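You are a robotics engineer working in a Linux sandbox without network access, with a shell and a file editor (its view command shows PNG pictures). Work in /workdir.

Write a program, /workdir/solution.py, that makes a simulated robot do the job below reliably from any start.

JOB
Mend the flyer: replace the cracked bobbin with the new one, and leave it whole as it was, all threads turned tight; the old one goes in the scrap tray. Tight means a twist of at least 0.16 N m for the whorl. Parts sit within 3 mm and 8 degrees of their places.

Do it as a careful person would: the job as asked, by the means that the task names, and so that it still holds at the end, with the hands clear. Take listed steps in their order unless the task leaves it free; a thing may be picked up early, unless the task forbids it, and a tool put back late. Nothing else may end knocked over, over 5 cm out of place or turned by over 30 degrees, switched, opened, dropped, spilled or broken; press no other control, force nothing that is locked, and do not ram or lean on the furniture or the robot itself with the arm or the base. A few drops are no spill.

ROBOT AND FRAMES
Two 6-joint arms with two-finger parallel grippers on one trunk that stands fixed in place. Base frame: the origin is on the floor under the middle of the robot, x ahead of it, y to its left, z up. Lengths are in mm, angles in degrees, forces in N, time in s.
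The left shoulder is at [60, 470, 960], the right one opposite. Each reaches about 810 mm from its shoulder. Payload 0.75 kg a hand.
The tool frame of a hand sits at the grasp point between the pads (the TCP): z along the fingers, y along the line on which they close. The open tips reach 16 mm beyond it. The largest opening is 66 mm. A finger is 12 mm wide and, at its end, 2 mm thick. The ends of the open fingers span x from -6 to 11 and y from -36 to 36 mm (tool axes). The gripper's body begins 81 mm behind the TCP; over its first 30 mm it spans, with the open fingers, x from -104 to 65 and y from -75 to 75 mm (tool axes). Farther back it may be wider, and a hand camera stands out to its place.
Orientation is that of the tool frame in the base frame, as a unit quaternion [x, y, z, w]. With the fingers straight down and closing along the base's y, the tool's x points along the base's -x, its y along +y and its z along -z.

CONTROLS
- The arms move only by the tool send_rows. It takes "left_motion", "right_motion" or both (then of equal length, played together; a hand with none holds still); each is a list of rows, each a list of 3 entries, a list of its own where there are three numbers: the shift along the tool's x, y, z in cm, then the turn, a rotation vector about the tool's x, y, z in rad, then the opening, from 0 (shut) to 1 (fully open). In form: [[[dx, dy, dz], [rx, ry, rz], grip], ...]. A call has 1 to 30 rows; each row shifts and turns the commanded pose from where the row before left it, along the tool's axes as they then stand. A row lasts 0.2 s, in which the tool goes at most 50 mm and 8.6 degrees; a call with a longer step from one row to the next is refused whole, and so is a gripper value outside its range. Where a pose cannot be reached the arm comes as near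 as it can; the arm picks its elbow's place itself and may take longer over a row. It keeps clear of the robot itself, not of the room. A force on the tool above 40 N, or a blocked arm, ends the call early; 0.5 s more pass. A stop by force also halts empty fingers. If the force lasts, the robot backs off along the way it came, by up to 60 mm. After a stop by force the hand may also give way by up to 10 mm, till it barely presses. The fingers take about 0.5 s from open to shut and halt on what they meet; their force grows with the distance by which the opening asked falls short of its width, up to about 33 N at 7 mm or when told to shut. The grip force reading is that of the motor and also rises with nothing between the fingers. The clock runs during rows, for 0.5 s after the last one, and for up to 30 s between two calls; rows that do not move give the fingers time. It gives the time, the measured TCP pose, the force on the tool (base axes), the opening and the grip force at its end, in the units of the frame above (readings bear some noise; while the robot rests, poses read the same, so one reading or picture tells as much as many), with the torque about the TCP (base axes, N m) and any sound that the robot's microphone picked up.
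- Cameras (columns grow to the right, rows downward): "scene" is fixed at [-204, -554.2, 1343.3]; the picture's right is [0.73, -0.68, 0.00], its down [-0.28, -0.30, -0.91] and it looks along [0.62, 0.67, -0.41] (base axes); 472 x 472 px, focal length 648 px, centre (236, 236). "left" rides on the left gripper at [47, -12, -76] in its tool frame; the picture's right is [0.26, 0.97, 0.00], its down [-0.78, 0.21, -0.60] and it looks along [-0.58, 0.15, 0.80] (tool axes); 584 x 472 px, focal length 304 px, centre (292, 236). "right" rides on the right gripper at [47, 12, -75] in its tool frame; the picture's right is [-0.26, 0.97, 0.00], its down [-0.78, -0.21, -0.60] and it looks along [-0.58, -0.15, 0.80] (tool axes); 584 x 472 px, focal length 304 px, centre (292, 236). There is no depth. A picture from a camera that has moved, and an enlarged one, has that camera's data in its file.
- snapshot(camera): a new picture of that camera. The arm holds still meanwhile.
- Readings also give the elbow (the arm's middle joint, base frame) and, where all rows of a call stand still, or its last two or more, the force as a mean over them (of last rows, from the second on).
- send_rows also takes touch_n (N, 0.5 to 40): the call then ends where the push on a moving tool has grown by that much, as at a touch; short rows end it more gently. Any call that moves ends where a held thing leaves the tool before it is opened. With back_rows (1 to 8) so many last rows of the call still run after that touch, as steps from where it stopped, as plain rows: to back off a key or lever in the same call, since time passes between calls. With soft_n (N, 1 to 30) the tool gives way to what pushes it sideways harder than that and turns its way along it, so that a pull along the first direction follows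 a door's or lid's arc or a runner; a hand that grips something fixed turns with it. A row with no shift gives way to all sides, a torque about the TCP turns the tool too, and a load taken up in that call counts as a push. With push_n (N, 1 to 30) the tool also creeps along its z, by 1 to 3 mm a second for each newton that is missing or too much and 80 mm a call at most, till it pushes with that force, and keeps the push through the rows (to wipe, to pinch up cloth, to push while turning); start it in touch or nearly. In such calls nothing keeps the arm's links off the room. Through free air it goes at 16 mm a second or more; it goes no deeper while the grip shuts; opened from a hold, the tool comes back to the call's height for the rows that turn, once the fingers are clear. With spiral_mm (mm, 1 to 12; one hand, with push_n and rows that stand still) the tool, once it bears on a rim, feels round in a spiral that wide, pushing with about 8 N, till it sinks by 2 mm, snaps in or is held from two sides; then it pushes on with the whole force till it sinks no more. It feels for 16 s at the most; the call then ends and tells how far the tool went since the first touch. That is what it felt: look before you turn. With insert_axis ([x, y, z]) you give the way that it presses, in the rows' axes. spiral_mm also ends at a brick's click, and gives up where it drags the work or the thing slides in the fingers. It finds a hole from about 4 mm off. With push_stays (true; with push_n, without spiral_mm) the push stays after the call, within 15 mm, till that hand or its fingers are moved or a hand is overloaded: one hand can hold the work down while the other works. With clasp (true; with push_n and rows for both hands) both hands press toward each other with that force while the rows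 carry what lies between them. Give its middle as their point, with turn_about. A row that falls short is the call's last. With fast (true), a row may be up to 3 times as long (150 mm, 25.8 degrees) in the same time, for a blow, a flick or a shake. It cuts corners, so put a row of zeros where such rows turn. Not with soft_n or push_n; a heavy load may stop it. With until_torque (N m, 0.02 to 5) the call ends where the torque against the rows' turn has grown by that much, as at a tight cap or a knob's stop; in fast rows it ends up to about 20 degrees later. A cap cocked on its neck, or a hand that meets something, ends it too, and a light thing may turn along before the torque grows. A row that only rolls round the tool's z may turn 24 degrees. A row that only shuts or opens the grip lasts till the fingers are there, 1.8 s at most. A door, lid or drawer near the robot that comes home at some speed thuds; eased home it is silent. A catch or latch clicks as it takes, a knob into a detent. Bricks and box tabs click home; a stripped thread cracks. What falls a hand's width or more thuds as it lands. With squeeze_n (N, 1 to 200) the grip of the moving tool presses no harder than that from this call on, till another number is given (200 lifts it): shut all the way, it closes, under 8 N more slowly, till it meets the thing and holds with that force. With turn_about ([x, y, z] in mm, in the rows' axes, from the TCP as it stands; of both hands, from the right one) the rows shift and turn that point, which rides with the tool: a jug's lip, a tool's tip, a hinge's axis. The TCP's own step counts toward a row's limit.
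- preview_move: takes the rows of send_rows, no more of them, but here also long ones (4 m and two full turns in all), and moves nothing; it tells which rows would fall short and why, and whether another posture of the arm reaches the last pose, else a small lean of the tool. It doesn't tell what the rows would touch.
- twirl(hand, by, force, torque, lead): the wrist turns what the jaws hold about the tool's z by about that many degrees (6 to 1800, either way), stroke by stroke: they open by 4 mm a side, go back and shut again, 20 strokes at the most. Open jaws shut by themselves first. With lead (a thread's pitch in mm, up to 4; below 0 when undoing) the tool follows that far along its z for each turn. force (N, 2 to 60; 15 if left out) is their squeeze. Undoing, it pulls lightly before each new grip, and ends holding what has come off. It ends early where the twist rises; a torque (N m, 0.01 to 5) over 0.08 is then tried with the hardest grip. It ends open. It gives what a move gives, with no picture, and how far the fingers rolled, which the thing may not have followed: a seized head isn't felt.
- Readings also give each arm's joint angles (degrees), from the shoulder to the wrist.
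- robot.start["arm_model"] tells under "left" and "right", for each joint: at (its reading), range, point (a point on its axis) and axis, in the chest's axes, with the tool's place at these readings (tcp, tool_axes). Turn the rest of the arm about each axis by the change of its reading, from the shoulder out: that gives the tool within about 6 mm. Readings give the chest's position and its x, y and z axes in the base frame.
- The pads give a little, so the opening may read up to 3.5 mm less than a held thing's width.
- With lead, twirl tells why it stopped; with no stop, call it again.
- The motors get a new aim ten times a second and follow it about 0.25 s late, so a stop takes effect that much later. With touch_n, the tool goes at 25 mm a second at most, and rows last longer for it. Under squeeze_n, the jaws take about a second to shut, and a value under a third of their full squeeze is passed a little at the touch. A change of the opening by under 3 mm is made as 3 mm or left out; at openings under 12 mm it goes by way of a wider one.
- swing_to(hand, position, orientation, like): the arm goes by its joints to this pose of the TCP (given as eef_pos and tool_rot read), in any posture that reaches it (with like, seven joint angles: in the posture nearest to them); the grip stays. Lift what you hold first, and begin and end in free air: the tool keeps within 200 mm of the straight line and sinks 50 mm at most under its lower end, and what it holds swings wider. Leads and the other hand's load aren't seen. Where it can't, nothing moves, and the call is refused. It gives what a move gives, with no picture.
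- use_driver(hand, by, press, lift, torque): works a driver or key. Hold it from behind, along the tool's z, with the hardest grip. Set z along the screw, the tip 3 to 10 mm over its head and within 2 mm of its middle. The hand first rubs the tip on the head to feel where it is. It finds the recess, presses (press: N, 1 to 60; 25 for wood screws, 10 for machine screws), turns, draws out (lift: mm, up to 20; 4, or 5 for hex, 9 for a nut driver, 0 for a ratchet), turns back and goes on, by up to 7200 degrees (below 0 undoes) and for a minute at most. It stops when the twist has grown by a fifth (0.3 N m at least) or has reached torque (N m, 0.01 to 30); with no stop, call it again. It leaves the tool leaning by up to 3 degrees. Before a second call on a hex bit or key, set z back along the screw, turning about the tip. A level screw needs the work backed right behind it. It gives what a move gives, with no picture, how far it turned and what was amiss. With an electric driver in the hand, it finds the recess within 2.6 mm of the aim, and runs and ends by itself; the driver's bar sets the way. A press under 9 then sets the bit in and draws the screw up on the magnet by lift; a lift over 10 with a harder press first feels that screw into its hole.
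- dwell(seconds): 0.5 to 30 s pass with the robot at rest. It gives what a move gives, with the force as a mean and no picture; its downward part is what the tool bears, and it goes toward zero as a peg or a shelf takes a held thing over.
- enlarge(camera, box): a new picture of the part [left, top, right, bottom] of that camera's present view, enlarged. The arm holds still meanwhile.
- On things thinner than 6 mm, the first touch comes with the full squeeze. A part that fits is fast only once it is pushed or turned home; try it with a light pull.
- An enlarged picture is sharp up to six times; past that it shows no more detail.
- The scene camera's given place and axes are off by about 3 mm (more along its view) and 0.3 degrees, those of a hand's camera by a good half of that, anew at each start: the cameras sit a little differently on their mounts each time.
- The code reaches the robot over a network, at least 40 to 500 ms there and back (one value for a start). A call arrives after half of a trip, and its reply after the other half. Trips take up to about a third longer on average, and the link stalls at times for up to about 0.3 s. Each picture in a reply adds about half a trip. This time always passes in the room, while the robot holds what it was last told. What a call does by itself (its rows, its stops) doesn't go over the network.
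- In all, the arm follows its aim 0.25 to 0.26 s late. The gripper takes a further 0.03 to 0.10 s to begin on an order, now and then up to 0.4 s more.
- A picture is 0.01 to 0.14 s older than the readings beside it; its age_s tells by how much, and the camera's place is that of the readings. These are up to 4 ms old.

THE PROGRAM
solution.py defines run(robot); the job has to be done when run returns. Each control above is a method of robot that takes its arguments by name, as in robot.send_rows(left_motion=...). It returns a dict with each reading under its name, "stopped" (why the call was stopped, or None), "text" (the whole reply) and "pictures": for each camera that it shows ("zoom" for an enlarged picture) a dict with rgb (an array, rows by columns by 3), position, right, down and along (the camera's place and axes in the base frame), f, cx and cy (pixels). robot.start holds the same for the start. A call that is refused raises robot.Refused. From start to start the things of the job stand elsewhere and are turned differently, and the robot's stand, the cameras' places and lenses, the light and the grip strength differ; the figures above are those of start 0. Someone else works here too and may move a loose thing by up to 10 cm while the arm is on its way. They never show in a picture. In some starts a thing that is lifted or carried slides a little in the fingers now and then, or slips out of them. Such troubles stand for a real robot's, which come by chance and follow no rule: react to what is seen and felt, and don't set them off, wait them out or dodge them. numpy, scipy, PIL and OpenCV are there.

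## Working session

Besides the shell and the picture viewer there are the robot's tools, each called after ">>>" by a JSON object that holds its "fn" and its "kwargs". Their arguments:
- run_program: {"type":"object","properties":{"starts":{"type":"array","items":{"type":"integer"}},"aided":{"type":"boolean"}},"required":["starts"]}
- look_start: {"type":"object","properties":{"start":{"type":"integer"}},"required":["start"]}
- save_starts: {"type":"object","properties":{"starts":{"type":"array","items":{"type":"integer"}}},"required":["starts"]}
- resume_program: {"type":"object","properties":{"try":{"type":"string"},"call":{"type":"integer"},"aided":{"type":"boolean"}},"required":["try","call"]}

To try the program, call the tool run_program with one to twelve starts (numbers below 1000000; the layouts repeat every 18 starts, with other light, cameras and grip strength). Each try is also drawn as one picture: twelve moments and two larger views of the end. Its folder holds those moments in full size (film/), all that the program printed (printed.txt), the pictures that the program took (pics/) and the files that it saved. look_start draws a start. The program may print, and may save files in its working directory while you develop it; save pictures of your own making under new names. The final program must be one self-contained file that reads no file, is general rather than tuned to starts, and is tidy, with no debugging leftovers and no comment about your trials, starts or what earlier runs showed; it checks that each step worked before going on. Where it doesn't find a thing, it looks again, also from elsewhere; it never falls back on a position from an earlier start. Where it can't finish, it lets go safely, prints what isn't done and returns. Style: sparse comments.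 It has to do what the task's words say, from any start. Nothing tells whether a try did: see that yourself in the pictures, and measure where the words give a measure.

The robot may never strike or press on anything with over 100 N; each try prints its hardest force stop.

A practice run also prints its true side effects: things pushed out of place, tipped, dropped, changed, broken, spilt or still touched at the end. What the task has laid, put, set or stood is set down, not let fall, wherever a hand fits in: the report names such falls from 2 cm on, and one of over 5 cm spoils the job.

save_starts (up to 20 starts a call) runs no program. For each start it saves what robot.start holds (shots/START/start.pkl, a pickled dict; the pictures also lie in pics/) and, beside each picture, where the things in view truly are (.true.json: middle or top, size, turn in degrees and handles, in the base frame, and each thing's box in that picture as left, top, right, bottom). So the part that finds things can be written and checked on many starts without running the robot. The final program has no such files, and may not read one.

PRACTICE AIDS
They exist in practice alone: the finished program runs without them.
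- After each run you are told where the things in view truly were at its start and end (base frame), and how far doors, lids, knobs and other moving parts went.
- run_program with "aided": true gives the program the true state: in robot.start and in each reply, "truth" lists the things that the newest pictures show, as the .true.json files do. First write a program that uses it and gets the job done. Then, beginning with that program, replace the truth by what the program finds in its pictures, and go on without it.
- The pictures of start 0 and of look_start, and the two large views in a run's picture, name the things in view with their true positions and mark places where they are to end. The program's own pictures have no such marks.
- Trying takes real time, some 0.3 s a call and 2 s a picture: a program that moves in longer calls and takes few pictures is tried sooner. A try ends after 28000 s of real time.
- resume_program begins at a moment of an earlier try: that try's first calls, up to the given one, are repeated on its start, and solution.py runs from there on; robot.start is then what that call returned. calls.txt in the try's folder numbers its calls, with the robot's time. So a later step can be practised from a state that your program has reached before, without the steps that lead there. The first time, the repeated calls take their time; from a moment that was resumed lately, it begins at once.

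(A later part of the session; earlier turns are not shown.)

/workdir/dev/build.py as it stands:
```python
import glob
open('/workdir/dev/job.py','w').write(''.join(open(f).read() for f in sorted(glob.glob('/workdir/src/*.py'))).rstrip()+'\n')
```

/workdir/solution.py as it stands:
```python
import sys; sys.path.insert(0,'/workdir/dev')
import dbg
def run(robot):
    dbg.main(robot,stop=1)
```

```bash
cd /workdir; cat src/d_arm.py src/e_job.py
```

```text
# ---------------------------------------------------------------- arms

class Arm:
    """One arm. Its readings are off by a turn about the wrist and a shift, which pose makes up for."""
    JOINTS = [0, 1, 3, 4, 5, 6]
    LOW, HIGH = np.array([-170, -100, 11, -170, -100, -172]), np.array([170, 68, 170, 170, 124, 172])
    FRICTION = np.array([.15, .95, .42, .25, .3, .25])  # degrees by which a moving joint trails
    OPEN, WRIST, LENGTH, SQUEEZE = 66., 200., 599., 40

    def __init__(self, robot, name):
        self.robot, self.name = robot, name
        model, chest = robot.start['arm_model'][name], np.array(robot.start['chest position'])
        self.signs = np.r_[np.ones(5), np.sign(np.dot(model['axis'][-1], model['tool_axes'][2]))]
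        self.zero = np.array(model['at'])[self.JOINTS] * self.signs
        self.points = np.array(model['point'])[self.JOINTS] + chest
        self.axes = unit(np.array(model['axis'])[self.JOINTS]) * self.signs[:, None]
        self.tool = Pose(model['tcp'] + chest, Rotation.from_matrix(np.array(model['tool_axes']).T).as_matrix())
        self.shoulder, self.side = self.points[1], np.sign(self.points[1, 1])
        self.error, self.bias = Pose(), np.zeros(6)
        self.note(robot.start)
        self.command, self.opening = self.forward(self.q + self.sag(self.q))[0], 1.
        self.camera = Camera(robot, name, self)
        self.load, self.grip = None, None

    def note(self, reply):
        self.reply = reply
        self.read = Pose(reply[self.name + '_eef_pos'], Rotation.from_quat(reply[self.name + '_tool_rot']).as_matrix())
        self.q = self.inverse(self.read, np.array(reply[self.name + '_joint angles'])[self.JOINTS] * self.signs)
        self.width = reply[self.name + '_grip_width']
        self.twist = -float(np.array(reply[self.name + '_ft_torque']) @ self.read.axis)

    @property
    def pose(self):
        return Pose(self.read.raised(-self.WRIST).p + self.error.p, self.error.R @ self.read.R).raised(self.WRIST)

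    def told(self, pose):
        """What the readings say when the tool is at that pose."""
        return Pose(pose.raised(-self.WRIST).p - self.error.p, self.error.R.T @ pose.R).raised(self.WRIST)

    def correct(self, pose):
        """Takes note that the tool is truly at that pose."""
        self.error = Pose(pose.raised(-self.WRIST).p - self.read.raised(-self.WRIST).p, pose.R @ self.read.R.T)

    def forward(self, q):
        """The tool's pose as read, and its Jacobian (per degree)."""
        link, axes, points = Pose(), [], []
        for axis, point, Q in zip(self.axes, self.points, turn(self.axes * np.radians(q - self.zero)[:, None])):
            axes.append(link.R @ axis)
            points.append(link(point))
            link = link @ Pose(point - Q @ point, Q)
        pose = link @ self.tool
        return pose, np.radians(np.vstack([np.cross(axes, pose.p - points).T, np.transpose(axes)]))

    def inverse(self, goal, q):
        q, scale = np.array(q, float), np.array([1, 1, 1, 200, 200, 200])
        for _ in range(60):
            pose, J = self.forward(q)
            error, J = np.r_[goal.p - pose.p, rotvec(goal.R @ pose.R.T)] * scale, J * scale[:, None]
            if np.abs(error).max() < .005:
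                break
            step = np.linalg.solve(J.T @ J + .003 * np.eye(6), J.T @ error)
            q += step * min(1, 10 / np.abs(step).max())
            q[2] = max(q[2], 11.6)
        return q

    def sag(self, q):
        wrist = self.forward(q)[0].raised(-self.WRIST).p
        return self.bias + [0, -.0026 * flat(wrist - self.shoulder), -.45, 0, 0, 0]

    def outward(self, point):
        return unit((point - self.shoulder) * [1, 1, 0])

    def frame(self, point, tilt=0., swing=0.):
        """The pose at a point with the fingers down, tilted away from the shoulder and swung about the vertical."""
        return pointing(point, tilt, spin(swing) @ self.outward(point), UP)

    def spare(self, pose):
        """How much reach the arm has left at that pose."""
        return self.LENGTH - np.linalg.norm(self.told(pose).raised(-self.WRIST).p - self.shoulder)

    def reaches(self, pose):
        if self.spare(pose) < -.1:
            return False
        q = self.inverse(self.told(pose), [self.q[0], 10, 80, 0, 70, 0])
        return bool((q > self.LOW).all() and (q < self.HIGH).all() and abs(q[3]) < 100 and q[4] > 12)

    def reachable(self, pose, point=np.zeros(3)):
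        """The pose, leaned about a point of the tool as far as the arm's length demands."""
        pivot = pose(point)
        for _ in range(40):
            if self.spare(pose) > -.05:
                return pose
            way = unit(np.cross(pose.axis, pose.p - self.shoulder))
            pose = pose.turned(turn(way * min(.05, -self.spare(pose) / self.WRIST)), pivot)
        raise Miss(f"{np.round(pivot)} is out of the {self.name} arm's reach")

    def rows(self, goal, step=45.):
        twist = rotvec(self.command.R.T @ goal.R)
        shift = goal.p - self.command.p
        n = int(max(1, np.ceil(np.linalg.norm(shift) / step), np.ceil(np.degrees(np.linalg.norm(twist)) / 8)))
        rows = [[list(shift @ self.command.R @ turn(twist * i / n) / n / 10), list(twist / n), self.opening]
                for i in range(n)]
        self.command = goal
        return rows

    def still(self, n=1):
        return [[[0, 0, 0], [0, 0, 0], self.opening]] * n

    def play(self, rows, **options):
        """Plays rows; tells whether they ended on the touch or torque asked for."""
        for i in range(0, len(rows), 30):
            self.note(self.robot.send_rows(**{self.name + '_motion': rows[i:i + 30]}, **options))
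            why = self.reply['stopped']
            if why or 'out of reach' in self.reply['text']:
                self.sync()
                if why and not {'touch_n', 'until_torque'} & set(options):
                    raise Miss(f'the {self.name} arm {why}')
                return bool(why)
        return False

    def aim(self, q, lead=0.):
        """Rows that make the joints come to rest at q."""
        return self.rows(self.forward(np.clip(q + self.sag(q) + lead, self.LOW + [0, 0, 2, 0, 0, 0], self.HIGH))[0])

    def relax(self, down=0.):
        """Takes the strain off the arm, but for a light push down."""
        q = self.inverse(self.told(self.reachable(self.pose.moved(-down * UP))), self.q) if down else self.q
        self.play(self.aim(q))

    def follow(self, path, extra=0., hold=False, free=False, **options):
        """Goes through joint positions, leading each joint by its friction. In free air it learns the sag."""
        rows, last = [], self.q
        for q in path:
            rows += self.aim(q, np.sign(q - last) * (np.abs(q - last) > .04) * (self.FRICTION + extra))
            last = q
        self.play(rows + self.still(2) + ([] if hold else self.aim(last)), **options)
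        if free:
            lag = self.inverse(self.command, self.q) - self.q - self.sag(self.q)
            self.bias = np.clip(self.bias + .35 * np.clip(lag, -1, 1), -.8, .8)

    def line(self, *goals, step=25., **options):
        """Goes straight from goal to goal; the last joint takes the long way round where its range demands."""
        path, pose, q = [], self.pose, self.q
        for goal in goals:
            n = int(max(1, np.ceil(np.linalg.norm(goal.p - pose.p) / step), np.ceil(pose.angle_to(goal) / 6)))
            for i in range(n):
                q = self.inverse(self.told(self.reachable(pose.towards(goal, (i + 1) / n))), q)
                path.append(q)
            excess = 360 * round(q[5] / 360)
            for i in range(n):
                path[i - n][5] -= excess * (i + 1) / n
            pose = goal
        self.follow(path, **options)

    def lower(self, goal, point=np.zeros(3)):
        """Goes down onto something that the tool meets at the goal, and rests on it."""
        beyond = np.interp(self.spare(goal), (30, 150), (5, 2.5))
        self.line(self.reachable(goal.moved(-beyond * UP), point), step=6, hold=True, touch_n=20)
        self.relax(beyond / 2)

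    def settle(self, goal, across=.8, along=3., point=np.zeros(3), tries=5):
        """Brings a point of the tool to where the goal pose has it."""
        goal, extra = self.reachable(goal, point), np.zeros((2, 6))
        for attempt in range(tries + 1):
            error, turned = self.told(goal)(point) - self.read(point), self.pose.angle_to(goal)
            if flat(error) < across and abs(error[2]) < along and turned < 1.8:
                return True
            if attempt == tries:
                return False
            if flat(error) > 4 or abs(error[2]) > 8 or turned > 1.6:
                self.line(goal, free=True)
                continue
            J = self.forward(self.q)[1]
            J = J[:3] + np.cross(J[3:].T, self.read.R @ point).T
            error[2] *= abs(error[2]) > along / 2
            q, start = self.q.copy(), self.q
            q[[0, 1, 4]] += np.linalg.solve(J[:, [0, 1, 4]], error)
            side = (q > start).astype(int), np.arange(6)
            self.follow([q], extra[side], free=True)
            extra[side] += np.clip((q - self.q) * np.sign(q - start), -.3, .4)

    def sync(self):
        """Makes the commanded pose known, by a move to where the tool is."""
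        self.command = self.forward(self.q + self.sag(self.q))[0]
        try:
            self.note(self.robot.swing_to(hand=self.name, position=list(self.command.p),
                                          orientation=list(Rotation.from_matrix(self.command.R).as_quat()),
                                          like=list(self.reply[self.name + '_joint angles'])))
        except self.robot.Refused:
            self.command = self.read

    def roll(self, to, step=22., **options):
        """Turns the last joint to an angle."""
        by = to - self.inverse(self.command, self.q)[5]
        n = int(max(1, np.ceil(abs(by) / step)))
        self.command = self.command @ Pose(R=spin(by))
        return self.play([[[0, 0, 0], [0, 0, np.radians(by) / n], self.opening]] * n, **options)

    def holds(self):
        return self.load is not None and self.width > 2 * self.load.radius - 10

    def open(self, width=OPEN):
        self.opening, self.load = min(1., width / self.OPEN), None
        self.play(self.still())

    def shut(self):
        self.opening = 0.
        self.play(self.still(), squeeze_n=self.SQUEEZE)


# ---------------------------------------------------------------- the workplace

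BENCH, BENCH_REACH = np.array([480., 0., 780.]), np.array([200., 480.])
AHEAD = np.array([1., 0., 0.])
FAIR_FIT, GOOD_FIT, SURE_FIT, CELL = .35, .42, .52, 5.


class Part:
    def __init__(self, name, solid, seat, hues, saturations):
        self.name, self.solid, self.seat, self.pose = name, solid, seat, None
        self.colours = np.array([hues, saturations]).T
        self.radius, self.height = solid.profile[:, :2].max(0)
        self.tall, self.reversible = solid is BOBBIN, solid is not WHORL
        self.opening = min(2 * self.radius + 15, Arm.OPEN)
        self.middle, self.flip = self.height / 2 * UP, Pose(self.height * UP, np.diag([1, -1, -1]))

    @property
    def lies(self):
        return abs(self.pose.axis[2]) < .99

    def points(self):
        return self.pose(self.solid.corners())

    def lying(self):
        """The ways in which it may lie on its side."""
        yaws = range(0, 180 if self.reversible else 360, 10 if self.tall else 20)
        return [Pose(self.radius * UP, spin(yaw) @ between(UP, AHEAD)) @ Pose(-self.middle) for yaw in yaws]

    def has_colour(self, view, pose):
        """Whether the part's colour shows there; glare pales some of it."""
        points = self.solid.corners()
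        points = pose((points[flat(points) > 6] - self.middle) * [.7, .7, .9] + self.middle)
        points = points[view.sees(points)]
        if not len(points):
            return False
        hue, saturation, _ = view.colour(points)
        colour = np.median(hue), np.percentile(saturation, 80)
        return (self.colours[0] <= colour).all() and (colour <= self.colours[1]).all()

    def note(self, pose):
        """Takes a pose as it was seen; one that is nearly level counts as level."""
        if self.reversible and pose.axis[2] < 0:
            pose = pose @ self.flip
        if abs(pose.axis[2]) > .99:
            pose = pose.turned(between(pose.axis, np.sign(pose.axis[2]) * UP), pose(2 * self.middle))
        self.pose = pose


class Workplace:
    """Knows where things are, looks for them, and moves the hands among them."""

    def __init__(self, robot):
        self.robot, self.scene = robot, Camera(robot, 'scene')
        self.arms = [Arm(robot, 'left'), Arm(robot, 'right')]
        self.old = Part('cracked bobbin', BOBBIN, 0., (-60, 300), (0, .65))
        self.new = Part('new bobbin', BOBBIN, 0., (8, 40), (.45, 1))
        self.collar = Part('collar', COLLAR, 100., (-5, 24), (.33, 1))
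        self.whorl = Part('whorl', WHORL, 114.5, (10, 36), (.3, 1))
        self.parts = [self.old, self.new, self.collar, self.whorl]
        self.stack = [self.old, self.collar, self.whorl]
        self.flyer, self.table, self.tray = None, BENCH[2], None
        self.cells, self.bare = None, False

    def other(self, arm):
        return self.arms[arm is self.arms[0]]

    def nearest(self, point):
        return sorted(self.arms, key=lambda arm: flat(arm.shoulder - point))

    def below(self, point):
        return np.r_[point[:2], self.table]

    def assembly(self):
        return FLYER + [part.solid.moved(part.seat * UP) for part in self.stack]

    def loose(self, but=None):
        return [part for part in self.parts if part.pose and part is not but and part not in self.stack]

    def in_tray(self, part, margin=0.):
        return part in self.loose() and (np.abs(self.tray.inverse()(part.points())[:, :2]) < TRAY_HALF + margin).all()

    def obstacles(self, but):
        """Rounded boxes that stand on the table: the pose of the top's middle, half the sides, and the radius."""
        boxes = [(self.flyer.raised(-33), (34, 50), 0), (self.flyer.raised(14), (0, 40), 14)]
        if but not in self.stack:
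            boxes += [(self.flyer @ Pose([0, y, 80]), 0, 9) for y in (-47, 47)]
            boxes += [(self.flyer.raised(part.seat + part.height), 0, part.radius) for part in self.stack]
            boxes += [(self.flyer.raised(SPINDLE), 0, 9)]
        for side in np.vstack([np.eye(2), -np.eye(2)]):
            boxes.append((self.tray @ Pose([*side * TRAY_HALF, TRAY_RIM]), TRAY_HALF * (side == 0), 3))
        for part in self.loose(but):
            points, middle = part.points(), part.pose(part.middle)
            boxes.append((Pose([*middle[:2], points[:, 2].max()]), 0, flat(points - middle).max()))
        return boxes

    def clearance(self, poses, part, above=0.):
        """The least gap between what stands above a level and a hand that is open for a part, at each pose."""
        hand = hand_points(part.opening)
        points = np.array([pose(hand) for pose in poses])
        gaps = [np.where(hand[:, 2] < -45, points[..., 2] - self.table, np.inf)]
        for top, half, radius in self.obstacles(part):
            if top.p[2] > above:
                local = top.inverse()(points)
                gaps.append(np.maximum(flat(np.maximum(np.abs(local[..., :2]) - half, 0)) - radius, local[..., 2]))
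        return np.min(gaps, (0, 2))

    def travel(self, arm, goal):
        """Goes up, across above everything, and down."""
        def high(pose):
            low = lowest(pose(hand_points(arm.width)))
            if arm.load:
                low = min(low, pose.p[2] - np.linalg.norm(arm.grip(arm.load.solid.corners()), axis=1).max())
            return pose.moved(UP * max(0., self.table + BLOCK + SPINDLE + 30 - low))

        bends = [high(pose) for pose in (arm.pose, goal) if high(pose).p[2] > pose.p[2] + 1]
        arm.line(*bends, goal, step=25. if arm.load else 40., free=True)
        if np.linalg.norm(arm.pose.p - goal.p) > 20:
            raise Miss(f'the {arm.name} arm did not arrive')

    def retire(self, arm):
        home = arm.frame(arm.shoulder + [290, -arm.side * 60, 290], 35)
        if not arm.load and np.linalg.norm(home.p - arm.pose.p) > 40:
            self.travel(arm, home)

    def observe(self, arm, swing=0., first=False):
        """Puts an empty hand where it sees the flyer from the side."""
        out = spin(swing) @ arm.outward(self.flyer.p)
        self.travel(arm, pointing(self.flyer.p - 170 * out + 140 * UP, 40, out, UP))
        self.register(arm, first)
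        return out

    def watch(self, arm, point, swing):
        """Puts an empty hand where it sees a point on the table from above, if it can get there."""
        back, out = np.clip(flat(point - arm.shoulder) - 280, 0, 240), spin(swing) @ arm.outward(point)
        tilt = np.degrees(np.arctan2(back + 65, 310)) - 15
        pose = pointing(self.below(point) + 260 * UP - back * out, tilt, out, UP)
        if arm.load or not arm.reaches(pose):
            return False
        self.retire(self.other(arm))
        if flat(self.other(arm).pose.p - pose.p) < 200:
            return False
        self.travel(arm, pose)
        if self.flyer:
            with suppress(Miss):
                self.register(arm, least=SURE_FIT)
        return True

    def cameras(self, point, swings=(0, 35, -35)):
        """Cameras that may show a point; empty hands move to see it from new sides."""
        yield self.scene
        for swing, arm in product(swings, self.nearest(point)):
            if self.watch(arm, point, swing):
                yield arm.camera

    def look(self, camera, points=None, margin=0., but=None):
        view, arm = camera.look(points, margin), camera.arm
        if arm and arm.load and arm.load is not but:
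            view.cover((arm.pose @ arm.grip)(arm.load.solid.corners()))
        return view

    def find_flyer(self):
        shape = self.assembly()
        turned = [solid for solid in shape if flat(solid.at) == 0]
        for camera in self.cameras(BENCH):
            tilt = 3. if camera.arm else 0.
            for guess in camera.look().scan(turned, [Pose(BLOCK * UP)], BENCH, BENCH_REACH)[:3]:
                view = camera.look(guess(corners(shape)), 15)
                pose = view.fit(turned, guess, 12, tilt).pose
                maps = view.nearness(max(1., 1.5 / view.pixel(pose.p)))
                pose = max((pose @ Pose(R=spin(yaw)) for yaw in range(0, 180, 3)),
                           key=lambda at: view.rate(*view.contour(shape, at, 2., True), at.R[None], at.p[None], *maps))
                pose, score = view.fit(shape, pose, 2, tilt, 3)
                if score > GOOD_FIT:
                    self.flyer, self.table = Pose(pose.p, between(pose.axis, UP) @ pose.R), pose.p[2] - BLOCK
                    self.cells = grid(self.below(pose.p) + 20 * AHEAD, np.array([175, 450]), CELL).reshape(71, 181, 3)
                    return
        raise Miss('the flyer is not in sight')

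    def register(self, arm, first=False, least=FAIR_FIT):
        """Corrects an arm's readings by how it sees the flyer."""
        shape, best = self.assembly(), Fit(None, least)
        for shift, tilt, yaw in [(3., 1.2, 1.), (8., 3., 3.), (13., 4., 4.), (18., 5., 5.)][first:]:
            view = self.look(arm.camera, self.flyer(corners(shape)), 3 * shift)
            best = max(best, view.fit(shape, self.flyer, shift, tilt, yaw, arm.pose.p), key=lambda fit: fit.score)
            if best.pose and best.score > GOOD_FIT:
                break
        if not best.pose:
            raise Miss('the flyer does not look as expected')
        arm.correct(self.flyer @ best.pose.inverse() @ arm.pose)

    def sight(self, part, camera, guess, shift, tilt, strict=False):
        """The part's pose, if it shows near the guess; other things are more easily taken for a small part."""
        view = self.look(camera, guess(part.solid.corners()), 2.5 * shift + 2, part)
        pose, score = view.fit([part.solid], guess, shift, tilt, tilt * flat(guess.axis), guess(part.middle))
        return pose if score > (SURE_FIT if strict and not part.tall else GOOD_FIT) else None

    def search(self, part, camera, middle):
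        """Looks for a part through one camera: standing, lying, or come to rest on the flyer."""
        view, shape = self.look(camera), [part.solid]
        scans = [(view.scan(shape, [Pose()], middle, 240), 2., 3),
                 (view.scan(shape, part.lying(), middle, 240, part.height / 30), 10., 3)]
        if not part.tall:
            levels = [Pose(-33 * UP)] + [Pose(100 * UP)] * bool(self.stack)
            scans.insert(1, (view.scan(shape, levels, self.flyer.p, 0), 4., 2))
        taken = [other.pose(other.middle) for other in self.loose(part)] + [self.flyer.p]
        for guesses, tilt, most in scans:
            tried = []
            for guess in guesses:
                place = guess(part.middle)
                if len(tried) < most and flat(place - (taken + tried)).min() > 15 and part.has_colour(view, guess):
                    tried.append(place)
                    pose = self.sight(part, camera, guess, 8, tilt, True)
                    if pose and flat(pose(part.middle) - taken).min() > 15 and part.has_colour(view, pose):
                        return pose

    def find(self, part):
        """Finds a loose part, near where it was last or anywhere on the bench."""
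        pose = part.pose and self.sight(part, self.scene, part.pose, 3, 1., True)
        if pose:
            return part.note(pose)
        last = self.below((part.pose or self.flyer).p)
        for aside, swings in ((0, (0, 35, -35)), (250, (0,)), (-250, (0,))):
            middle = last + [0, aside, 0]
            for camera in self.cameras(middle, swings):
                pose = self.search(part, camera, middle)
                if pose:
                    return part.note(pose)
        raise Miss(f'the {part.name} is not in sight')

    def find_tray(self):
        """Takes a clear sight of the tray's whole rim; a partial one only confirms that it has not moved."""
        def green(pose):
            hue, saturation, _ = view.colour(pose(grid(TRAY_RIM * UP, 45, 9)))
            return np.mean((abs(hue - 145) < 45) & (saturation > .1)) > .3

        def rated(guess):
            pose, score = view.fit(TRAY, guess, 4, 1. if camera.arm else 0., 5)
            return Fit(pose, score * view.sees(pose(TRAY[0].outline(view.eye, 5)[0])).mean())

        middle = self.below(self.tray.p if self.tray else self.flyer.p + [0, -150, 0])
        for camera in self.cameras(middle):
            view = self.look(camera)
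            guesses = view.scan(TRAY, [Pose(R=spin(yaw)) for yaw in range(0, 180, 10)], middle, 320, 4)
            fits = [rated(guess) for guess in islice(filter(green, guesses), 5)]
            pose, score = max(fits, key=lambda fit: fit.score, default=(None, 0))
            if self.tray and green(self.tray) and rated(self.tray).score > max(.35, score - .12):
                return
            if score > .77:
                self.tray = Pose(self.below(pose.p), between(pose.axis, UP) @ pose.R)
                return
        raise Miss('the scrap tray is not in sight')

    def chart(self, camera):
        """Notes where the table is seen to be bare wood."""
        view = self.look(camera)
        (hue, saturation, value), seen = view.colour(self.cells), view.sees(self.cells)
        if seen.any():
            wood = ((abs(hue - np.median(hue[seen])) < 16) & (value > .4 * np.median(value[seen]))
                    & (saturation > .4 * np.median(saturation[seen])) & (saturation < .7))
            self.bare = self.bare | cv2.morphologyEx(np.uint8(seen & wood), cv2.MORPH_OPEN, np.ones((3, 3)))

    def room(self, points):
        """How far the bare table reaches round these points."""
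        bare = cv2.morphologyEx(self.bare, cv2.MORPH_CLOSE, np.ones((4, 4)))
        room = CELL * cv2.distanceTransform(np.pad(bare, 1), cv2.DIST_L2, 5)
        at = np.clip(np.rint((points - self.cells[0, 0])[..., :2] / CELL) + 1, 0, np.array(room.shape) - 1).astype(int)
        return room[at[..., 0], at[..., 1]]

    def comfort(self, poses, part):
        """How well a hand at each pose keeps to bare table, and off what stands at the bench's back and ends."""
        hand = hand_points(part.opening)
        points = np.array([pose(hand) for pose in poses])
        room = np.where(points[..., 2] < self.table + 60, self.room(points), np.inf).min(1)
        offsets = points - self.flyer.p
        beyond = np.maximum(offsets[..., 0] - 172, np.abs(offsets[..., 1]) - 420) * (points[..., 2] < self.table + 160)
        return .7 * np.minimum(room, 25) - 2 * np.maximum(beyond.max(1), 0)

    def survey(self):
        for arm in self.arms:
            arm.camera.calibrate()
            arm.sync()
            self.retire(arm)
        self.find_flyer()
        near, far = self.nearest(self.flyer.p)
        self.observe(far, first=True)
        self.retire(far)
        self.observe(near, first=True)
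        for aside in (110, 280):
            self.travel(near, pointing(self.below(self.flyer.p) + [-60, aside * near.side, 320], 0, AHEAD, UP))
            if aside < 200:
                with suppress(Miss):
                    self.register(near, least=SURE_FIT)
            self.chart(near.camera)
        self.retire(near)
        self.find(self.new)
        self.find_tray()
```

```bash
cd /workdir; cat src/f_job.py
```

```text
# ---------------------------------------------------------------- handling

HOVER = SPINDLE + 13


class Handling(Workplace):
    """Picks parts up, wherever they are, and sets them down."""

    def placing(self, arm, point, swing=0., grip=None):
        """The tool's pose at which the held part stands upright on a point."""
        grip = grip or arm.grip
        R = arm.frame(point, grip_tilt(grip), swing).R
        R = between(R @ grip.axis, UP) @ R
        return Pose(point - R @ grip.p, R)

    def setting(self, arm, point, swing):
        """As placing, but a low part that was taken lying is turned only as far as the table lets the hand."""
        part, tilt = arm.load, grip_tilt(arm.grip)
        if part.tall or abs(tilt) < 35:
            return self.placing(arm, point, swing)
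        pose = arm.frame(point, np.sign(tilt) * (30 if abs(tilt) < 90 else 46), swing)
        points = (pose @ arm.grip)(part.solid.corners())
        return pose.moved(point - [*points.mean(0)[:2], lowest(points)])

    def grasping(self, arm, part, tilt, swing):
        """A bobbin is held by a flange and a low part by its rim, with the fingertips at the table if it stands."""
        up = part.pose.axis
        out = unit(up[2] * up - UP) if part.lies else arm.outward(part.pose.p)
        out = turn(np.radians(swing) * up) @ out
        if part.tall:
            return pointing(part.pose([0, 0, part.height - 6]), tilt, out, up) @ Pose([-PAD, 0, 0])
        pose = pointing(part.pose(part.middle), tilt, out, up)
        pose = pose @ Pose([0 if part is self.whorl and not tilt else -PAD, 0, -9])
        return pose if part.lies else pose.moved(UP * (lowest(part.points()) - lowest(pose(fingertips(0)))))

    def ways(self, part, points):
        """The tilts and swings at which a part may be taken."""
        if part in self.stack:
            return product((30, 40, 50) if part.tall else (0,), (0,))
        if points and part.pose.axis[2] < .99:
            return ()
        if part.tall and part.lies:
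            return chain(product((50, 60, 70, 80), range(-45, 46, 15)), product((-50, -60, -70), range(135, 226, 15)))
        if part.tall:
            return product((30, 40, 50), range(-135, 136, 15))
        if points:
            tilts = (0,)
        elif part.lies:
            tilts = (55, 65, -55, -65, 115, -115)
        else:
            tilts = (0, 15, 30, -15, -30) if part.pose.axis[2] > 0 else (142, -142, 180)
        return product(tilts, range(-165, 181, 15))

    def merit(self, arm, part, points, tilt, swing):
        """How good a grasp is, if it can be made at all."""
        grasp, foot = self.grasping(arm, part, tilt, swing), lowest(part.points())
        if grasp.axis[2] > -.5 or lowest(grasp(fingertips(part.opening))) < foot - 1:
            return None
        poses = [self.placing(arm, point, 0, grasp.inverse() @ part.pose) for point in points]
        spare = min(arm.spare(pose) for pose in poses + [grasp])
        gap = self.clearance([grasp.raised(-back) for back in (0, 35, 70)], part, foot + 8).min()
        if spare < -35 or gap < (6 if points and not part.tall else 2):
            return None
        strain = .1 * angle(grasp.R[:, 1], arm.frame(grasp.p).R[:, 1]) + 30 * abs(grasp.R[2, 1]) + .3 * abs(tilt)
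        return min(gap, 25) + min(spare, 20) + .5 * self.comfort([grasp], part)[0] - strain

    def plan(self, part, points):
        """The best arm and grasp that take a part so that it can be stood on these points."""
        ends, options = [part.pose] + [part.pose @ part.flip] * bool(part.lies and part.reversible), []
        for end, arm, way in product(ends, self.arms, self.ways(part, points)):
            part.pose = end
            merit = self.merit(arm, part, points, *way)
            if merit is not None:
                options.append((merit, end, arm, way))
        for _, end, arm, way in sorted(options, key=lambda option: -option[0]):
            part.pose = end
            if all(arm.reaches(arm.reachable(self.grasping(arm, part, *way).raised(-back))) for back in (0, 65)):
                return arm, *way

    def close(self, arm, part):
        arm.shut()
        if abs(arm.width + 2 - 2 * part.radius) > 5:
            raise Miss(f'the fingers missed the {part.name}')

    def aimed(self, arm, part, tilt, swing, shift):
        """The grasp, after a look through the hand's own camera."""
        if part in self.stack:
            self.register(arm)
        else:
            pose = self.sight(part, arm.camera, part.pose, shift, 1. + shift * part.lies)
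            if not pose:
                raise Miss(f'the {part.name} is not where it was')
            if part.lies:
                part.pose = pose
            else:
                part.note(pose)
        return self.grasping(arm, part, tilt, swing)

    def take(self, part, *points):
        """Grips a part, on the spindle or on the table, so that it can be stood on these points."""
        if part in self.stack:
            part.pose = self.flyer.raised(part.seat)
        choice = self.plan(part, points)
        for _ in range(3):
            if not choice and points:
                self.park(self.lift(self.take(part)))
                choice = self.plan(part, points)
        if not choice:
            raise Miss(f'no hand can get at the {part.name}')
        arm, *way = choice
        self.retire(self.other(arm))
        arm.sync()
        arm.open(part.opening)
        self.travel(arm, self.grasping(arm, part, *way).raised(-65))
        arm.line(self.aimed(arm, part, *way, 6).raised(-32), free=True)
        grasp, offset = self.aimed(arm, part, *way, 2), np.zeros(3)
        if part.tall or part.lies:
            arm.settle(grasp, along=2)
        else:
            for left in (2, 1, 0):
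                arm.settle(grasp.moved(offset + 6 * UP), 1.2)
                arm.lower(grasp.moved(offset))
                grasp = self.aimed(arm, part, *way, 2)
                error = grasp.p - arm.pose.p
                worst = max(abs(error @ grasp.R[:, 0]), .6 * abs(error @ grasp.R[:, 1]), -error[2])
                if worst < (2.5 if left else 4):
                    break
                offset += np.r_[.8 * error[:2], min(error[2], 0)]
            else:
                raise Miss(f'the fingers do not get down to the {part.name}')
        grip = arm.pose.inverse() @ part.pose
        self.close(arm, part)
        arm.load, arm.grip = part, grip.moved([0, -grip([0, 0, part.height - 6])[1], 0])
        return arm

    def gauge(self, arm, camera=None):
        """Looks where the held part is; it may have slid, or swung about the line between the pads."""
        part, guess = arm.load, arm.pose @ arm.grip
        if not arm.holds():
            raise Miss(f'the {part.name} slipped out')
        swings = [0, 0, 0] + [25, -25, 50, -50, 75, -75, 100, -100] * part.tall
        for count, swing in enumerate(swings):
            swung = guess.turned(turn(np.radians(swing) * arm.pose.R[:, 1]), arm.pose([PAD, 0, 0]))
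            pose = self.sight(part, camera or arm.camera, swung, *((3., 2.), (6., 7.), (10., 15.))[min(count, 2)])
            if pose:
                arm.grip = arm.pose.inverse() @ pose
                return pose
        raise Miss(f'the {part.name} does not show in the fingers')

    def lift(self, arm):
        """Lifts the held part off the spindle or the table."""
        part, rise = arm.load, 30
        if part in self.stack:
            rise = HOVER + 5 - self.flyer.inverse()((arm.pose @ arm.grip).p)[2]
            self.stack.remove(part)
        arm.line(arm.pose.moved(rise * UP), step=10)
        self.gauge(arm)
        return arm

    def release(self, arm):
        part = arm.load
        part.note(arm.pose @ arm.grip)
        arm.open(part.opening)
        arm.line(arm.pose.raised(-45))

    def stand(self, arm, point, swing):
        """Sets the held part down on a point, from just above it."""
        part = arm.load
        arm.line(self.setting(arm, point + 12 * UP, swing), step=15)
        arm.lower(self.setting(arm, point, swing), arm.grip.p)
        self.release(arm)
        pose = self.sight(part, arm.camera, part.pose, 4, 1.) if not part.lies else None
        pose = pose or self.search(part, arm.camera, point)
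        if not pose:
            raise Miss(f'the {part.name} is not where it was set down')
        part.note(pose)

    def free_spot(self, arm):
        """A bare spot near the flyer and away from the table's edge where the hand has room, and the swing for it."""
        part, spots = arm.load, self.cells[11:54:3, ::3].reshape(-1, 3)
        spots = spots[abs(flat(spots - arm.shoulder) - 425) < 145]
        for camera in chain([None], self.cameras(self.flyer.p - 150 * arm.outward(self.flyer.p))):
            if camera:
                self.chart(camera)
            options = list(product(spots[self.room(spots) > part.radius + 20], range(-135, 136, 45)))
            if not options:
                continue
            poses = [self.setting(arm, *option) for option in options]
            places, swings = (np.array(column) for column in zip(*options))
            gaps, offsets = self.clearance(poses, part), places - self.flyer.p
            merit = (np.minimum(gaps, 40) + self.comfort(poses, part) + .4 * np.minimum(self.room(places), 60)
                     - .06 * flat(offsets) + .15 * np.minimum(offsets[:, 0], 0) - .04 * np.abs(swings))
            for best in np.argsort(-merit):
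                if gaps[best] > 8 and all(arm.reaches(poses[best].moved(up * UP)) for up in (0, 200)):
                    return options[best]
        raise Miss(f'there is no room for the {part.name}')

    def park(self, arm):
        for _ in range(3):
            spot, swing = self.free_spot(arm)
            self.bare[flat(self.cells - spot) < 10] = 0
            self.travel(arm, self.setting(arm, spot + 135 * UP, swing))
            if self.new in self.loose(arm.load):
                with suppress(Miss):
                    self.find(self.new)
            try:
                self.gauge(arm)
            except Miss:
                if not arm.holds():
                    raise
            pose = self.setting(arm, spot, swing)
            if arm.spare(pose) > -15 and self.clearance([pose], arm.load)[0] > 6:
                return self.stand(arm, spot, swing)
        raise Miss(f'there is no room for the {arm.load.name}')

    def let_go(self):
        """Sets down what is still held and lifts the hands away."""
        for arm in sorted(self.arms, key=lambda arm: arm.holds()):
            arm.sync()
            if arm.holds():
                self.park(arm)
            elif arm.opening == 0:
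                if arm.load:
                    arm.load.pose = arm.pose @ arm.grip
                arm.open()
            self.retire(arm)


# ---------------------------------------------------------------- the job

THREAD, FULL_THREAD = 5., 1440.  # mm and degrees from tight to free
TIGHT, ENOUGH = .26, .19  # N m


class Job(Handling):
    undone, retaken = 0., False

    def grip_whorl(self, arm, roll):
        """Takes a fresh, centred grip on the whorl while it is on the spindle."""
        rise = THREAD * np.clip(self.undone / FULL_THREAD, 0, 1)
        arm.open(self.whorl.opening)
        arm.roll(roll)
        arm.settle(arm.frame(self.flyer([0, 0, self.whorl.seat + rise + 12]), 0, -roll), .8, 4)
        self.close(arm, self.whorl)

    def comes_free(self, arm):
        """Pulls lightly on the whorl."""
        start = arm.pose
        for least in (4, 11):
            arm.line(arm.pose.moved(13 * UP), step=7)
            if arm.pose.p[2] < start.p[2] + least:
                arm.relax()
                return False
        arm.load, arm.grip = self.whorl, start.inverse() @ self.flyer.raised(self.whorl.seat + THREAD)
        return True

    def unscrew(self):
        arm, helper = self.nearest(self.flyer.p)
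        self.retire(helper)
        arm.open(self.whorl.opening)
        self.travel(arm, arm.frame(self.flyer([0, 0, 170]), 0, -160))
        self.register(arm)
        arm.line(arm.frame(self.flyer([0, 0, 145]), 0, -160))
        self.register(arm)
        for _ in range(14):
            self.grip_whorl(arm, 160)
            start, roll = arm.pose, arm.q[5]
            if self.undone < 90:
                arm.roll(135, 4)
                if flat(arm.pose.p - start.p) > 3:
                    continue
            arm.roll(-160, until_torque=.15)
            self.undone += roll - arm.q[5]
            if self.undone > FULL_THREAD and self.comes_free(arm):
                return arm
        raise Miss('the whorl does not come off')

    def remove(self, part):
        """Takes a part off the spindle and stands it on the table."""
        if part in self.stack:
            self.park(self.lift(self.unscrew() if part is self.whorl else self.take(part)))
        elif self.in_tray(part, 20):
            self.park(self.lift(self.take(part)))

    def scrap(self):
        part = self.old
        self.find_tray()
        if self.in_tray(part):
            if self.retaken or not self.plan(part, []):
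                return
            self.retaken = True
        points = [self.tray([0, 0, TRAY_FLOOR])] + [self.flyer([0, 0, HOVER])] * (part in self.stack)
        arm = self.lift(self.take(part, *points))
        for _ in range(3):
            point = self.tray([0, 0, TRAY_FLOOR])
            swings = [swing for swing in (0, 25, -25, 50, -50) if arm.reaches(self.placing(arm, point, swing))]
            if not swings:
                break
            gaps = self.clearance([self.placing(arm, point, swing) for swing in swings], part)
            swing = swings[np.argmax(np.minimum(gaps, 25))]
            self.travel(arm, self.placing(arm, point + 100 * UP, swing))
            with suppress(Miss):
                self.find_tray()
            if flat(self.tray.p - point) < 15:
                self.gauge(arm)
                self.stand(arm, self.tray([0, 0, TRAY_FLOOR]), swing)
                if self.in_tray(part):
                    return
                break
        raise Miss(f'the {part.name} is not in the tray')

    def held(self, arm):
        """Where the held part is as against the flyer; a bobbin hides the spindle from its own hand's camera."""
        if arm.load.tall:
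            return self.flyer.inverse() @ self.gauge(arm, self.other(arm).camera)
        self.register(arm)
        return self.flyer.inverse() @ self.gauge(arm)

    def assist(self, arm):
        """Brings the other hand's camera to the held bobbin; a look from a second side takes out its error in depth."""
        helper = self.other(arm)
        (u, p), (v, q) = [(self.observe(helper, swing), self.gauge(arm, helper.camera).p)
                          for swing in (-40 * helper.side, 0)]
        depth = np.linalg.solve(np.c_[u, -v][:2], (q - p)[:2])[1]
        helper.correct(helper.pose.moved(np.clip(depth, -4, 4) * v))
        return v

    def slip_on(self, arm, depth, swing=0.):
        """Lowers the held part over the spindle, down to a height."""
        def over(height):
            return arm.reachable(self.placing(arm, self.flyer([0, 0, height]) + aside, swing), arm.grip.p)

        part, aside = arm.load, 0.
        self.travel(arm, over(HOVER + 10))
        unsure = self.assist(arm) if part.tall else .5 * unit(-arm.pose.R[:, 0] * [1, 1, 0])
        for aside in np.outer((0, -2, 2, -4, 4), unsure):
            for _ in range(5):
                pose = self.held(arm)
                lean = angle((arm.pose @ arm.grip).axis, (over(pose.p[2]) @ arm.grip).axis)
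                if flat(self.flyer(pose.p) - self.flyer.p - aside) < 1 and abs(pose.p[2] - HOVER) < 6 and lean < 2:
                    break
                arm.settle(over(HOVER), .6, 4, arm.grip.p)
            if depth < SPINDLE - 15:
                arm.line(over(SPINDLE - 13), step=6, hold=True)
            else:
                arm.lower(over(depth), arm.grip.p)
            pose = self.held(arm)
            if pose.p[2] < SPINDLE - 4.5 and flat(pose.p) < 5:
                break
            arm.line(arm.pose.moved((HOVER - pose.p[2]) * UP), step=10)
        else:
            raise Miss(f'the {part.name} does not go onto the spindle')
        for count in range(10):
            if pose.p[2] < depth + 2.5 + .5 * count:
                return
            goal = arm.pose.moved(-min(pose.p[2] - depth, 40) * UP)
            if pose.p[2] - depth > 40:
                arm.line(goal, step=8)
            else:
                arm.lower(goal)
            pose = self.held(arm)
        raise Miss(f'the {part.name} sticks on the spindle')

    def seated(self, part, arm, within):
        """Whether a part shows on the spindle, within so much of its seat."""
        self.register(arm)
        pose = self.sight(part, arm.camera, self.flyer.raised(part.seat + within / 3), within / 2, 1.5)
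        offset = pose and self.flyer.inverse()(pose.p) - part.seat * UP
        return pose is not None and flat(offset) < 5 and abs(offset[2]) < within

    def mount(self, part):
        if part not in self.stack:
            arm = self.lift(self.take(part, self.flyer([0, 0, HOVER if part.tall else SPINDLE])))
            self.slip_on(arm, part.seat)
            self.release(arm)
            self.stack.append(part)
            if not self.seated(part, arm, 3):
                raise Miss(f'the {part.name} is not on its seat')

    def tighten(self, arm):
        """Turns the whorl by small steps till it is tight or the pads slip; tells the twist that it took."""
        def step():
            arm.roll(arm.inverse(arm.command, arm.q)[5] + 1.5)
            return arm.twist

        arm.open(self.whorl.opening)
        arm.roll(-10)
        friction = np.mean([step() for _ in range(7)][2:])
        self.grip_whorl(arm, 0)
        start, twists, most = arm.pose, [0.], 0.
        for count in range(36):
            twists.append(step() - friction)
            if flat(arm.pose.p - start.p) > 3:
                break
            most = max(most, np.mean(twists[-2:]))
            if most > TIGHT or count > 12 and np.mean(twists[-4:]) < .04:
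                break
        arm.relax()
        return most

    def screw_on(self):
        part = self.whorl
        arm = self.lift(self.unscrew() if part in self.stack else self.take(part, self.flyer([0, 0, part.seat])))
        self.undone = FULL_THREAD
        self.slip_on(arm, part.seat + THREAD, 160)
        self.stack.append(part)
        arm.load = None
        for _ in range(12):
            roll = arm.q[5]
            arm.relax(2.5)
            stopped = arm.roll(160, 9, until_torque=.12)
            self.undone = max(0., self.undone + roll - arm.q[5])
            if stopped and any(self.tighten(arm) > ENOUGH for _ in range(3 if self.undone < 140 else 1)):
                break
            self.grip_whorl(arm, -160)
        else:
            raise Miss('the whorl does not get tight')
        self.undone = 0.
        arm.open()
        arm.line(arm.pose.raised(-45))
        self.observe(arm)
        if not self.seated(part, arm, 1.2):
            raise Miss('the whorl is tight but not on its seat')

    def locate(self, part):
        """Looks whether a part is on the spindle, and else where it lies."""
        arm, rest = self.nearest(self.flyer.p)[0], [other for other in self.stack if other is not part]
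        self.stack = rest + [part]
        with suppress(Miss):
            self.observe(arm)
            if self.seated(part, arm, 8 if part is self.whorl else 3):
                return
        self.stack = rest
        self.observe(arm)
        self.retire(arm)
        self.find(part)

    def attempt(self, step, part):
        for left in (4, 3, 2, 1, 0):
            try:
                if left < 4:
                    self.let_go()
                    if part:
                        self.locate(part)
                return step()
            except (Miss, self.robot.Refused) as trouble:
                if not left:
                    raise Miss(trouble)
                print(f'Trying again: {trouble}.')

    def steps(self):
        return [('find the things', self.survey, None),
                ('take off the whorl', lambda: self.remove(self.whorl), self.whorl),
                ('take off the collar', lambda: self.remove(self.collar), self.collar),
                ('put the cracked bobbin in the scrap tray', self.scrap, self.old),
                ('fit the new bobbin', lambda: self.mount(self.new), self.new),
                ('put the collar back', lambda: self.mount(self.collar), self.collar),
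                ('screw the whorl on tight', self.screw_on, self.whorl)]


def run(robot):
    job = Job(robot)
    steps = job.steps()
    try:
        while steps:
            job.attempt(*steps[0][1:])
            steps.pop(0)
    except Miss as miss:
        print(f'Giving up: {miss}. Not done: {"; ".join(step[0] for step in steps)}.')
    try:
        job.attempt(job.let_go, None)
    except Miss as miss:
        print(f'The hands are not clear: {miss}.')
```

```bash
cd /workdir; cat dev/dbg.py; cat dev/ed.py
```

```text
"""Development harness: logs calls, draws fits, keeps checkpoints for resuming."""
import sys,pickle,os,time,numpy as np,cv2
import job
from job import *
np.set_printoptions(precision=2,suppress=True,linewidth=220)
G={'robot':None,'n':0,'truth':{},'fit':0,'clock':0,'quiet':False}
class Spy:
    def __getattr__(s,k):
        if k.startswith('__'): raise AttributeError(k)
        a=getattr(G['robot'],k)
        if k in('start','Refused'): return a
        def call(*x,**kw):
            r=a(*x,**kw); G['n']+=1; G['clock']=r.get('clock',G['clock'])
            for t in r.get('truth') or []: G['truth'][t['name']]=t
            if r.get('stopped'): log('STOP',r['stopped'])
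            if k in('send_rows','swing_to','dwell'):
                for line in r['text'].split('\n'):
                    if 'sound' in line or 'heard' in line or 'slip' in line or 'short' in line: log('TEXT',line[:300])
            return r
        return call
def log(*a):
    with open('log.txt','a') as f: print('[%d %.0fs]'%(G['n'],G['clock']),*a,file=f)
def attach(robot):
    G['robot']=robot
    for t in robot.start.get('truth') or []: G['truth'][t['name']]=t
    return Spy()
def truth(name):
    t=G['truth'].get(name); return t and (t.get('centre'),t.get('yaw'),t.get('tilt'))
def checkpoint(tag,state):
    pickle.dump((state,G['n'],G['truth']),open(f'ck_{tag}.pkl','wb')); log('CHECKPOINT',tag)
def restore(path):
    state,G['n'],G['truth']=pickle.load(open(path,'rb')); return state
def overlay(v,shape,pose,im=None,col=(0,255,0)):
    if im is None: im=np.ascontiguousarray(v.rgb.copy()); im[v.free==0]//=2
    X=v.contour(shape,pose,6*v.pixel(pose.p))[0]
    for u in v.project(pose(X)): cv2.circle(im,(int(round(u[0])),int(round(u[1]))),1,col,-1)
    return im
_fit=View.fit
def fit(s,shape,guess,shift,tilt,yaw=0.,pivot=None):
    f=_fit(s,shape,guess,shift,tilt,yaw,pivot)
    if G['quiet']: return f
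    G['fit']+=1; name='f%03d_%d'%(G['n'],G['fit'])
    log(name,'solids',len(shape),'score %.2f'%f.score,'p',f.pose.p,'d',f.pose.p-guess.p,'rot',np.degrees(rotvec(f.pose.R)))
    cv2.imwrite(name+'.jpg',overlay(s,shape,f.pose)[...,::-1],[1,92])
    pickle.dump(dict(view=slim(s),shape=shape,guess=guess,args=(shift,tilt,yaw,pivot),fit=f),open(name+'.fit','wb'))
    return f
def slim(v): return dict(rgb=v.rgb,position=v.eye,right=v.axes[0],down=v.axes[1],along=v.axes[2],f=v.f,cx=v.centre[0]+.5,cy=v.centre[1]+.5,free=np.packbits(v.free))
def fat(d):
    v=View(d); v.free=np.unpackbits(d['free'])[:v.free.size].reshape(v.free.shape); return v
def keep(tag,v):
    pickle.dump(dict(view=slim(v)),open(tag+'.fit','wb')); cv2.imwrite(tag+'.jpg',v.rgb[...,::-1],[1,92]); return v
View.fit=fit
def show(a,tag=''):
    log(tag,a.name,'p',a.pose.p,'q',a.q,'lag',a.inverse(a.command,a.q)-a.q-a.sag(a.q),'F',np.array(a.reply[a.name+'_force']),'w',a.width,'tw %.2f'%a.twist,'b',a.bias)
def verbose():
    _play=Arm.play
    def play(s,rows,**o):
        try: return _play(s,rows,**o)
        finally: show(s,'    ~ %d rows %s'%(len(rows),o or ''))
    Arm.play=play
def trace(names):
    import functools
    for n in names:
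        def wrap(n,f):
            @functools.wraps(f)
            def g(s,*a,**k):
                desc=' '.join(getattr(x,'name',None) or (str(np.round(1.*x,1)) if isinstance(x,(np.ndarray,int,float,np.integer)) else '') for x in a)
                log('>',n,desc)
                if a and isinstance(a[0],Arm): held=a[0].load; z0=a[0].pose.p[2]
                try: r=f(s,*a,**k)
                except Miss as m:
                    log('!',n,m); raise
                if n in('free_spot','tighten','seated'): log('<',n,r)
                if n=='free_spot':
                    im=np.dstack([np.uint8(np.clip(s.room(s.cells)*2.5+60*s.bare,0,255))]*3); im=cv2.resize(im,None,fx=3,fy=3,interpolation=0)
                    at=lambda p: tuple(int(v) for v in ((p-s.cells[0,0])[:2]/CELL*3+1)[::-1])
                    for x in s.parts:
                        if x.pose and x not in s.stack and x is not a[0].load: cv2.circle(im,at(x.pose.p),int(x.radius*.6),(0,128,255),2)
                    cv2.circle(im,at(s.flyer.p),30,(255,0,0),2); cv2.circle(im,at(r[0]),int(a[0].load.radius*.6),(0,0,255),2); cv2.imwrite('map.png',im)
                if n=='aimed': log('<',n,'tool off',r.inverse()(a[0].pose.p))
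                if n=='plan': log('<',n,r and (r[0].name,r[1:]))
                if n=='held': log('<',n,r.p,r.axis,'grip',a[0].grip.p,a[0].grip.axis)
                if n in('find','stand'):
                    x=a[0] if n=='find' else held; log('<',n,x.pose(x.middle),x.pose.axis,truth({'collar':'leather collar'}.get(x.name,x.name)))
                if n=='comes_free': log('<',n,r,'rose %.1f'%(a[0].pose.p[2]-z0),'undone %.0f'%s.undone)
                if n=='assist': log('<',n,r,s.other(a[0]).error.p)
                if n=='find_tray': log('<',n,s.tray.p,'yaw %.0f'%np.degrees(rotvec(s.tray.R)[2]),truth('scrap tray'))
                if n in('lift','close'): log('<',n,'w',a[0].width,'grip N',a[0].reply[a[0].name+'_grip_force'],a[0].grip and (a[0].grip.p,a[0].grip.axis))
                if n=='survey': log('<',n,s.flyer.p,[(x.name,x.error.p,np.degrees(rotvec(x.error.R))) for x in s.arms])
                return r
            return g
        setattr(Job,n,wrap(n,getattr(Job,n)))
    if 'DEV' not in G: G['DEV']=1
TRACE='comes_free assist aimed survey find find_tray plan take lift close stand free_spot park unscrew slip_on held seated tighten screw_on let_go locate'.split()
def dropper(seed,lo=3,hi=35):
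    """practice only: lets the held part fall after some moving rows"""
    rng=np.random.default_rng(seed); _play=Arm.play
    def play(s,rows,**o):
        if G.get('drop') is not None and s.load and s.opening==0 and not o:
            moving=[i for i,r in enumerate(rows) if np.linalg.norm(r[0])>.3]
            if len(moving)>G['drop']:
                k=moving[G['drop']]; G['drop']=None; w=min(1.,(s.width+9)/66); G['lost']=s.load
                _play(s,rows[:k]+[[r[0],r[1],w] for r in rows[k:k+3]]); s.sync(); log('DROP',s.load.name,'at',(s.pose@s.grip).p)
                _play(s,[[[0,0,0],[0,0,0],w]]*5); s.line(s.pose.raised(-30)) if False else None; s.width=0.; s.opening=0.; raise Miss('dropped for practice')
            G['drop']-=len(moving)
        return _play(s,rows,**o)
    Arm.play=play
    _holds=Arm.holds; _open=Arm.open
    Arm.holds=lambda s:_holds(s) and s.load is not G.get('lost')
    def opn(s,*a):
        if s.load is G.get('lost'): G['lost']=None
        return _open(s,*a)
    Arm.open=opn
    return lambda: G.__setitem__('drop',int(rng.integers(lo,hi)))
def main(robot,ck=None,start=0,stop=None,drops=(),seed=0,span=(3,22),pre=None):
    robot=attach(robot); trace(TRACE); verbose()
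    J=restore(ck) if ck else Job(robot)
    steps=J.steps(); arm_drop=dropper(seed+int(abs(robot.start['left_eef_pos'][0])*10),*span)
    try:
        if pre:
            for a in J.arms: a.note(robot.start); a.sync()
            pre(J)
        for i in range(start,stop or len(steps)):
            G['drop']=None; i in drops and arm_drop(); log('==== STEP',i,steps[i][0]); J.attempt(*steps[i][1:]); checkpoint('%d'%(i+1),J)
        log('==== DONE'); print('DONE')
    except Miss as m: log('==== GIVE UP',m); print('GIVE UP',m)
    G['drop']=None
    try: J.attempt(J.let_go,None)
    except Miss as m: print('NOT CLEAR',m)
def sub(f,a,b):
    f='/workdir/src/'+f if '/' not in f else f
    s=open(f).read(); assert s.count(a)==1,(f,a,s.count(a)); open(f,'w').write(s.replace(a,b))
def method(f,name,text):
    """replaces a whole method"""
    f='/workdir/src/'+f; s=open(f).read(); key='    def %s('%name; assert s.count(key)==1,(name,s.count(key))
    a=s.index(key); import re; m=re.search(r'\n\n(    def |    @property|\n|\Z)',s[a:]+'\n\n'); b=a+m.start()
    text=text.strip('\n')
    open(f,'w').write(s[:a]+text+s[b:] if text else s[:a]+s[b+2:])
```

```bash
cd /workdir; python3 dev/build.py; cp dev/stub.py solution.py; cat solution.py; ls runs | tail -3
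```

```text
import sys; sys.path.insert(0,'/workdir/dev')
import dbg
def run(robot):
    dbg.main(robot)
044_start144
044_start147
044_start155
```

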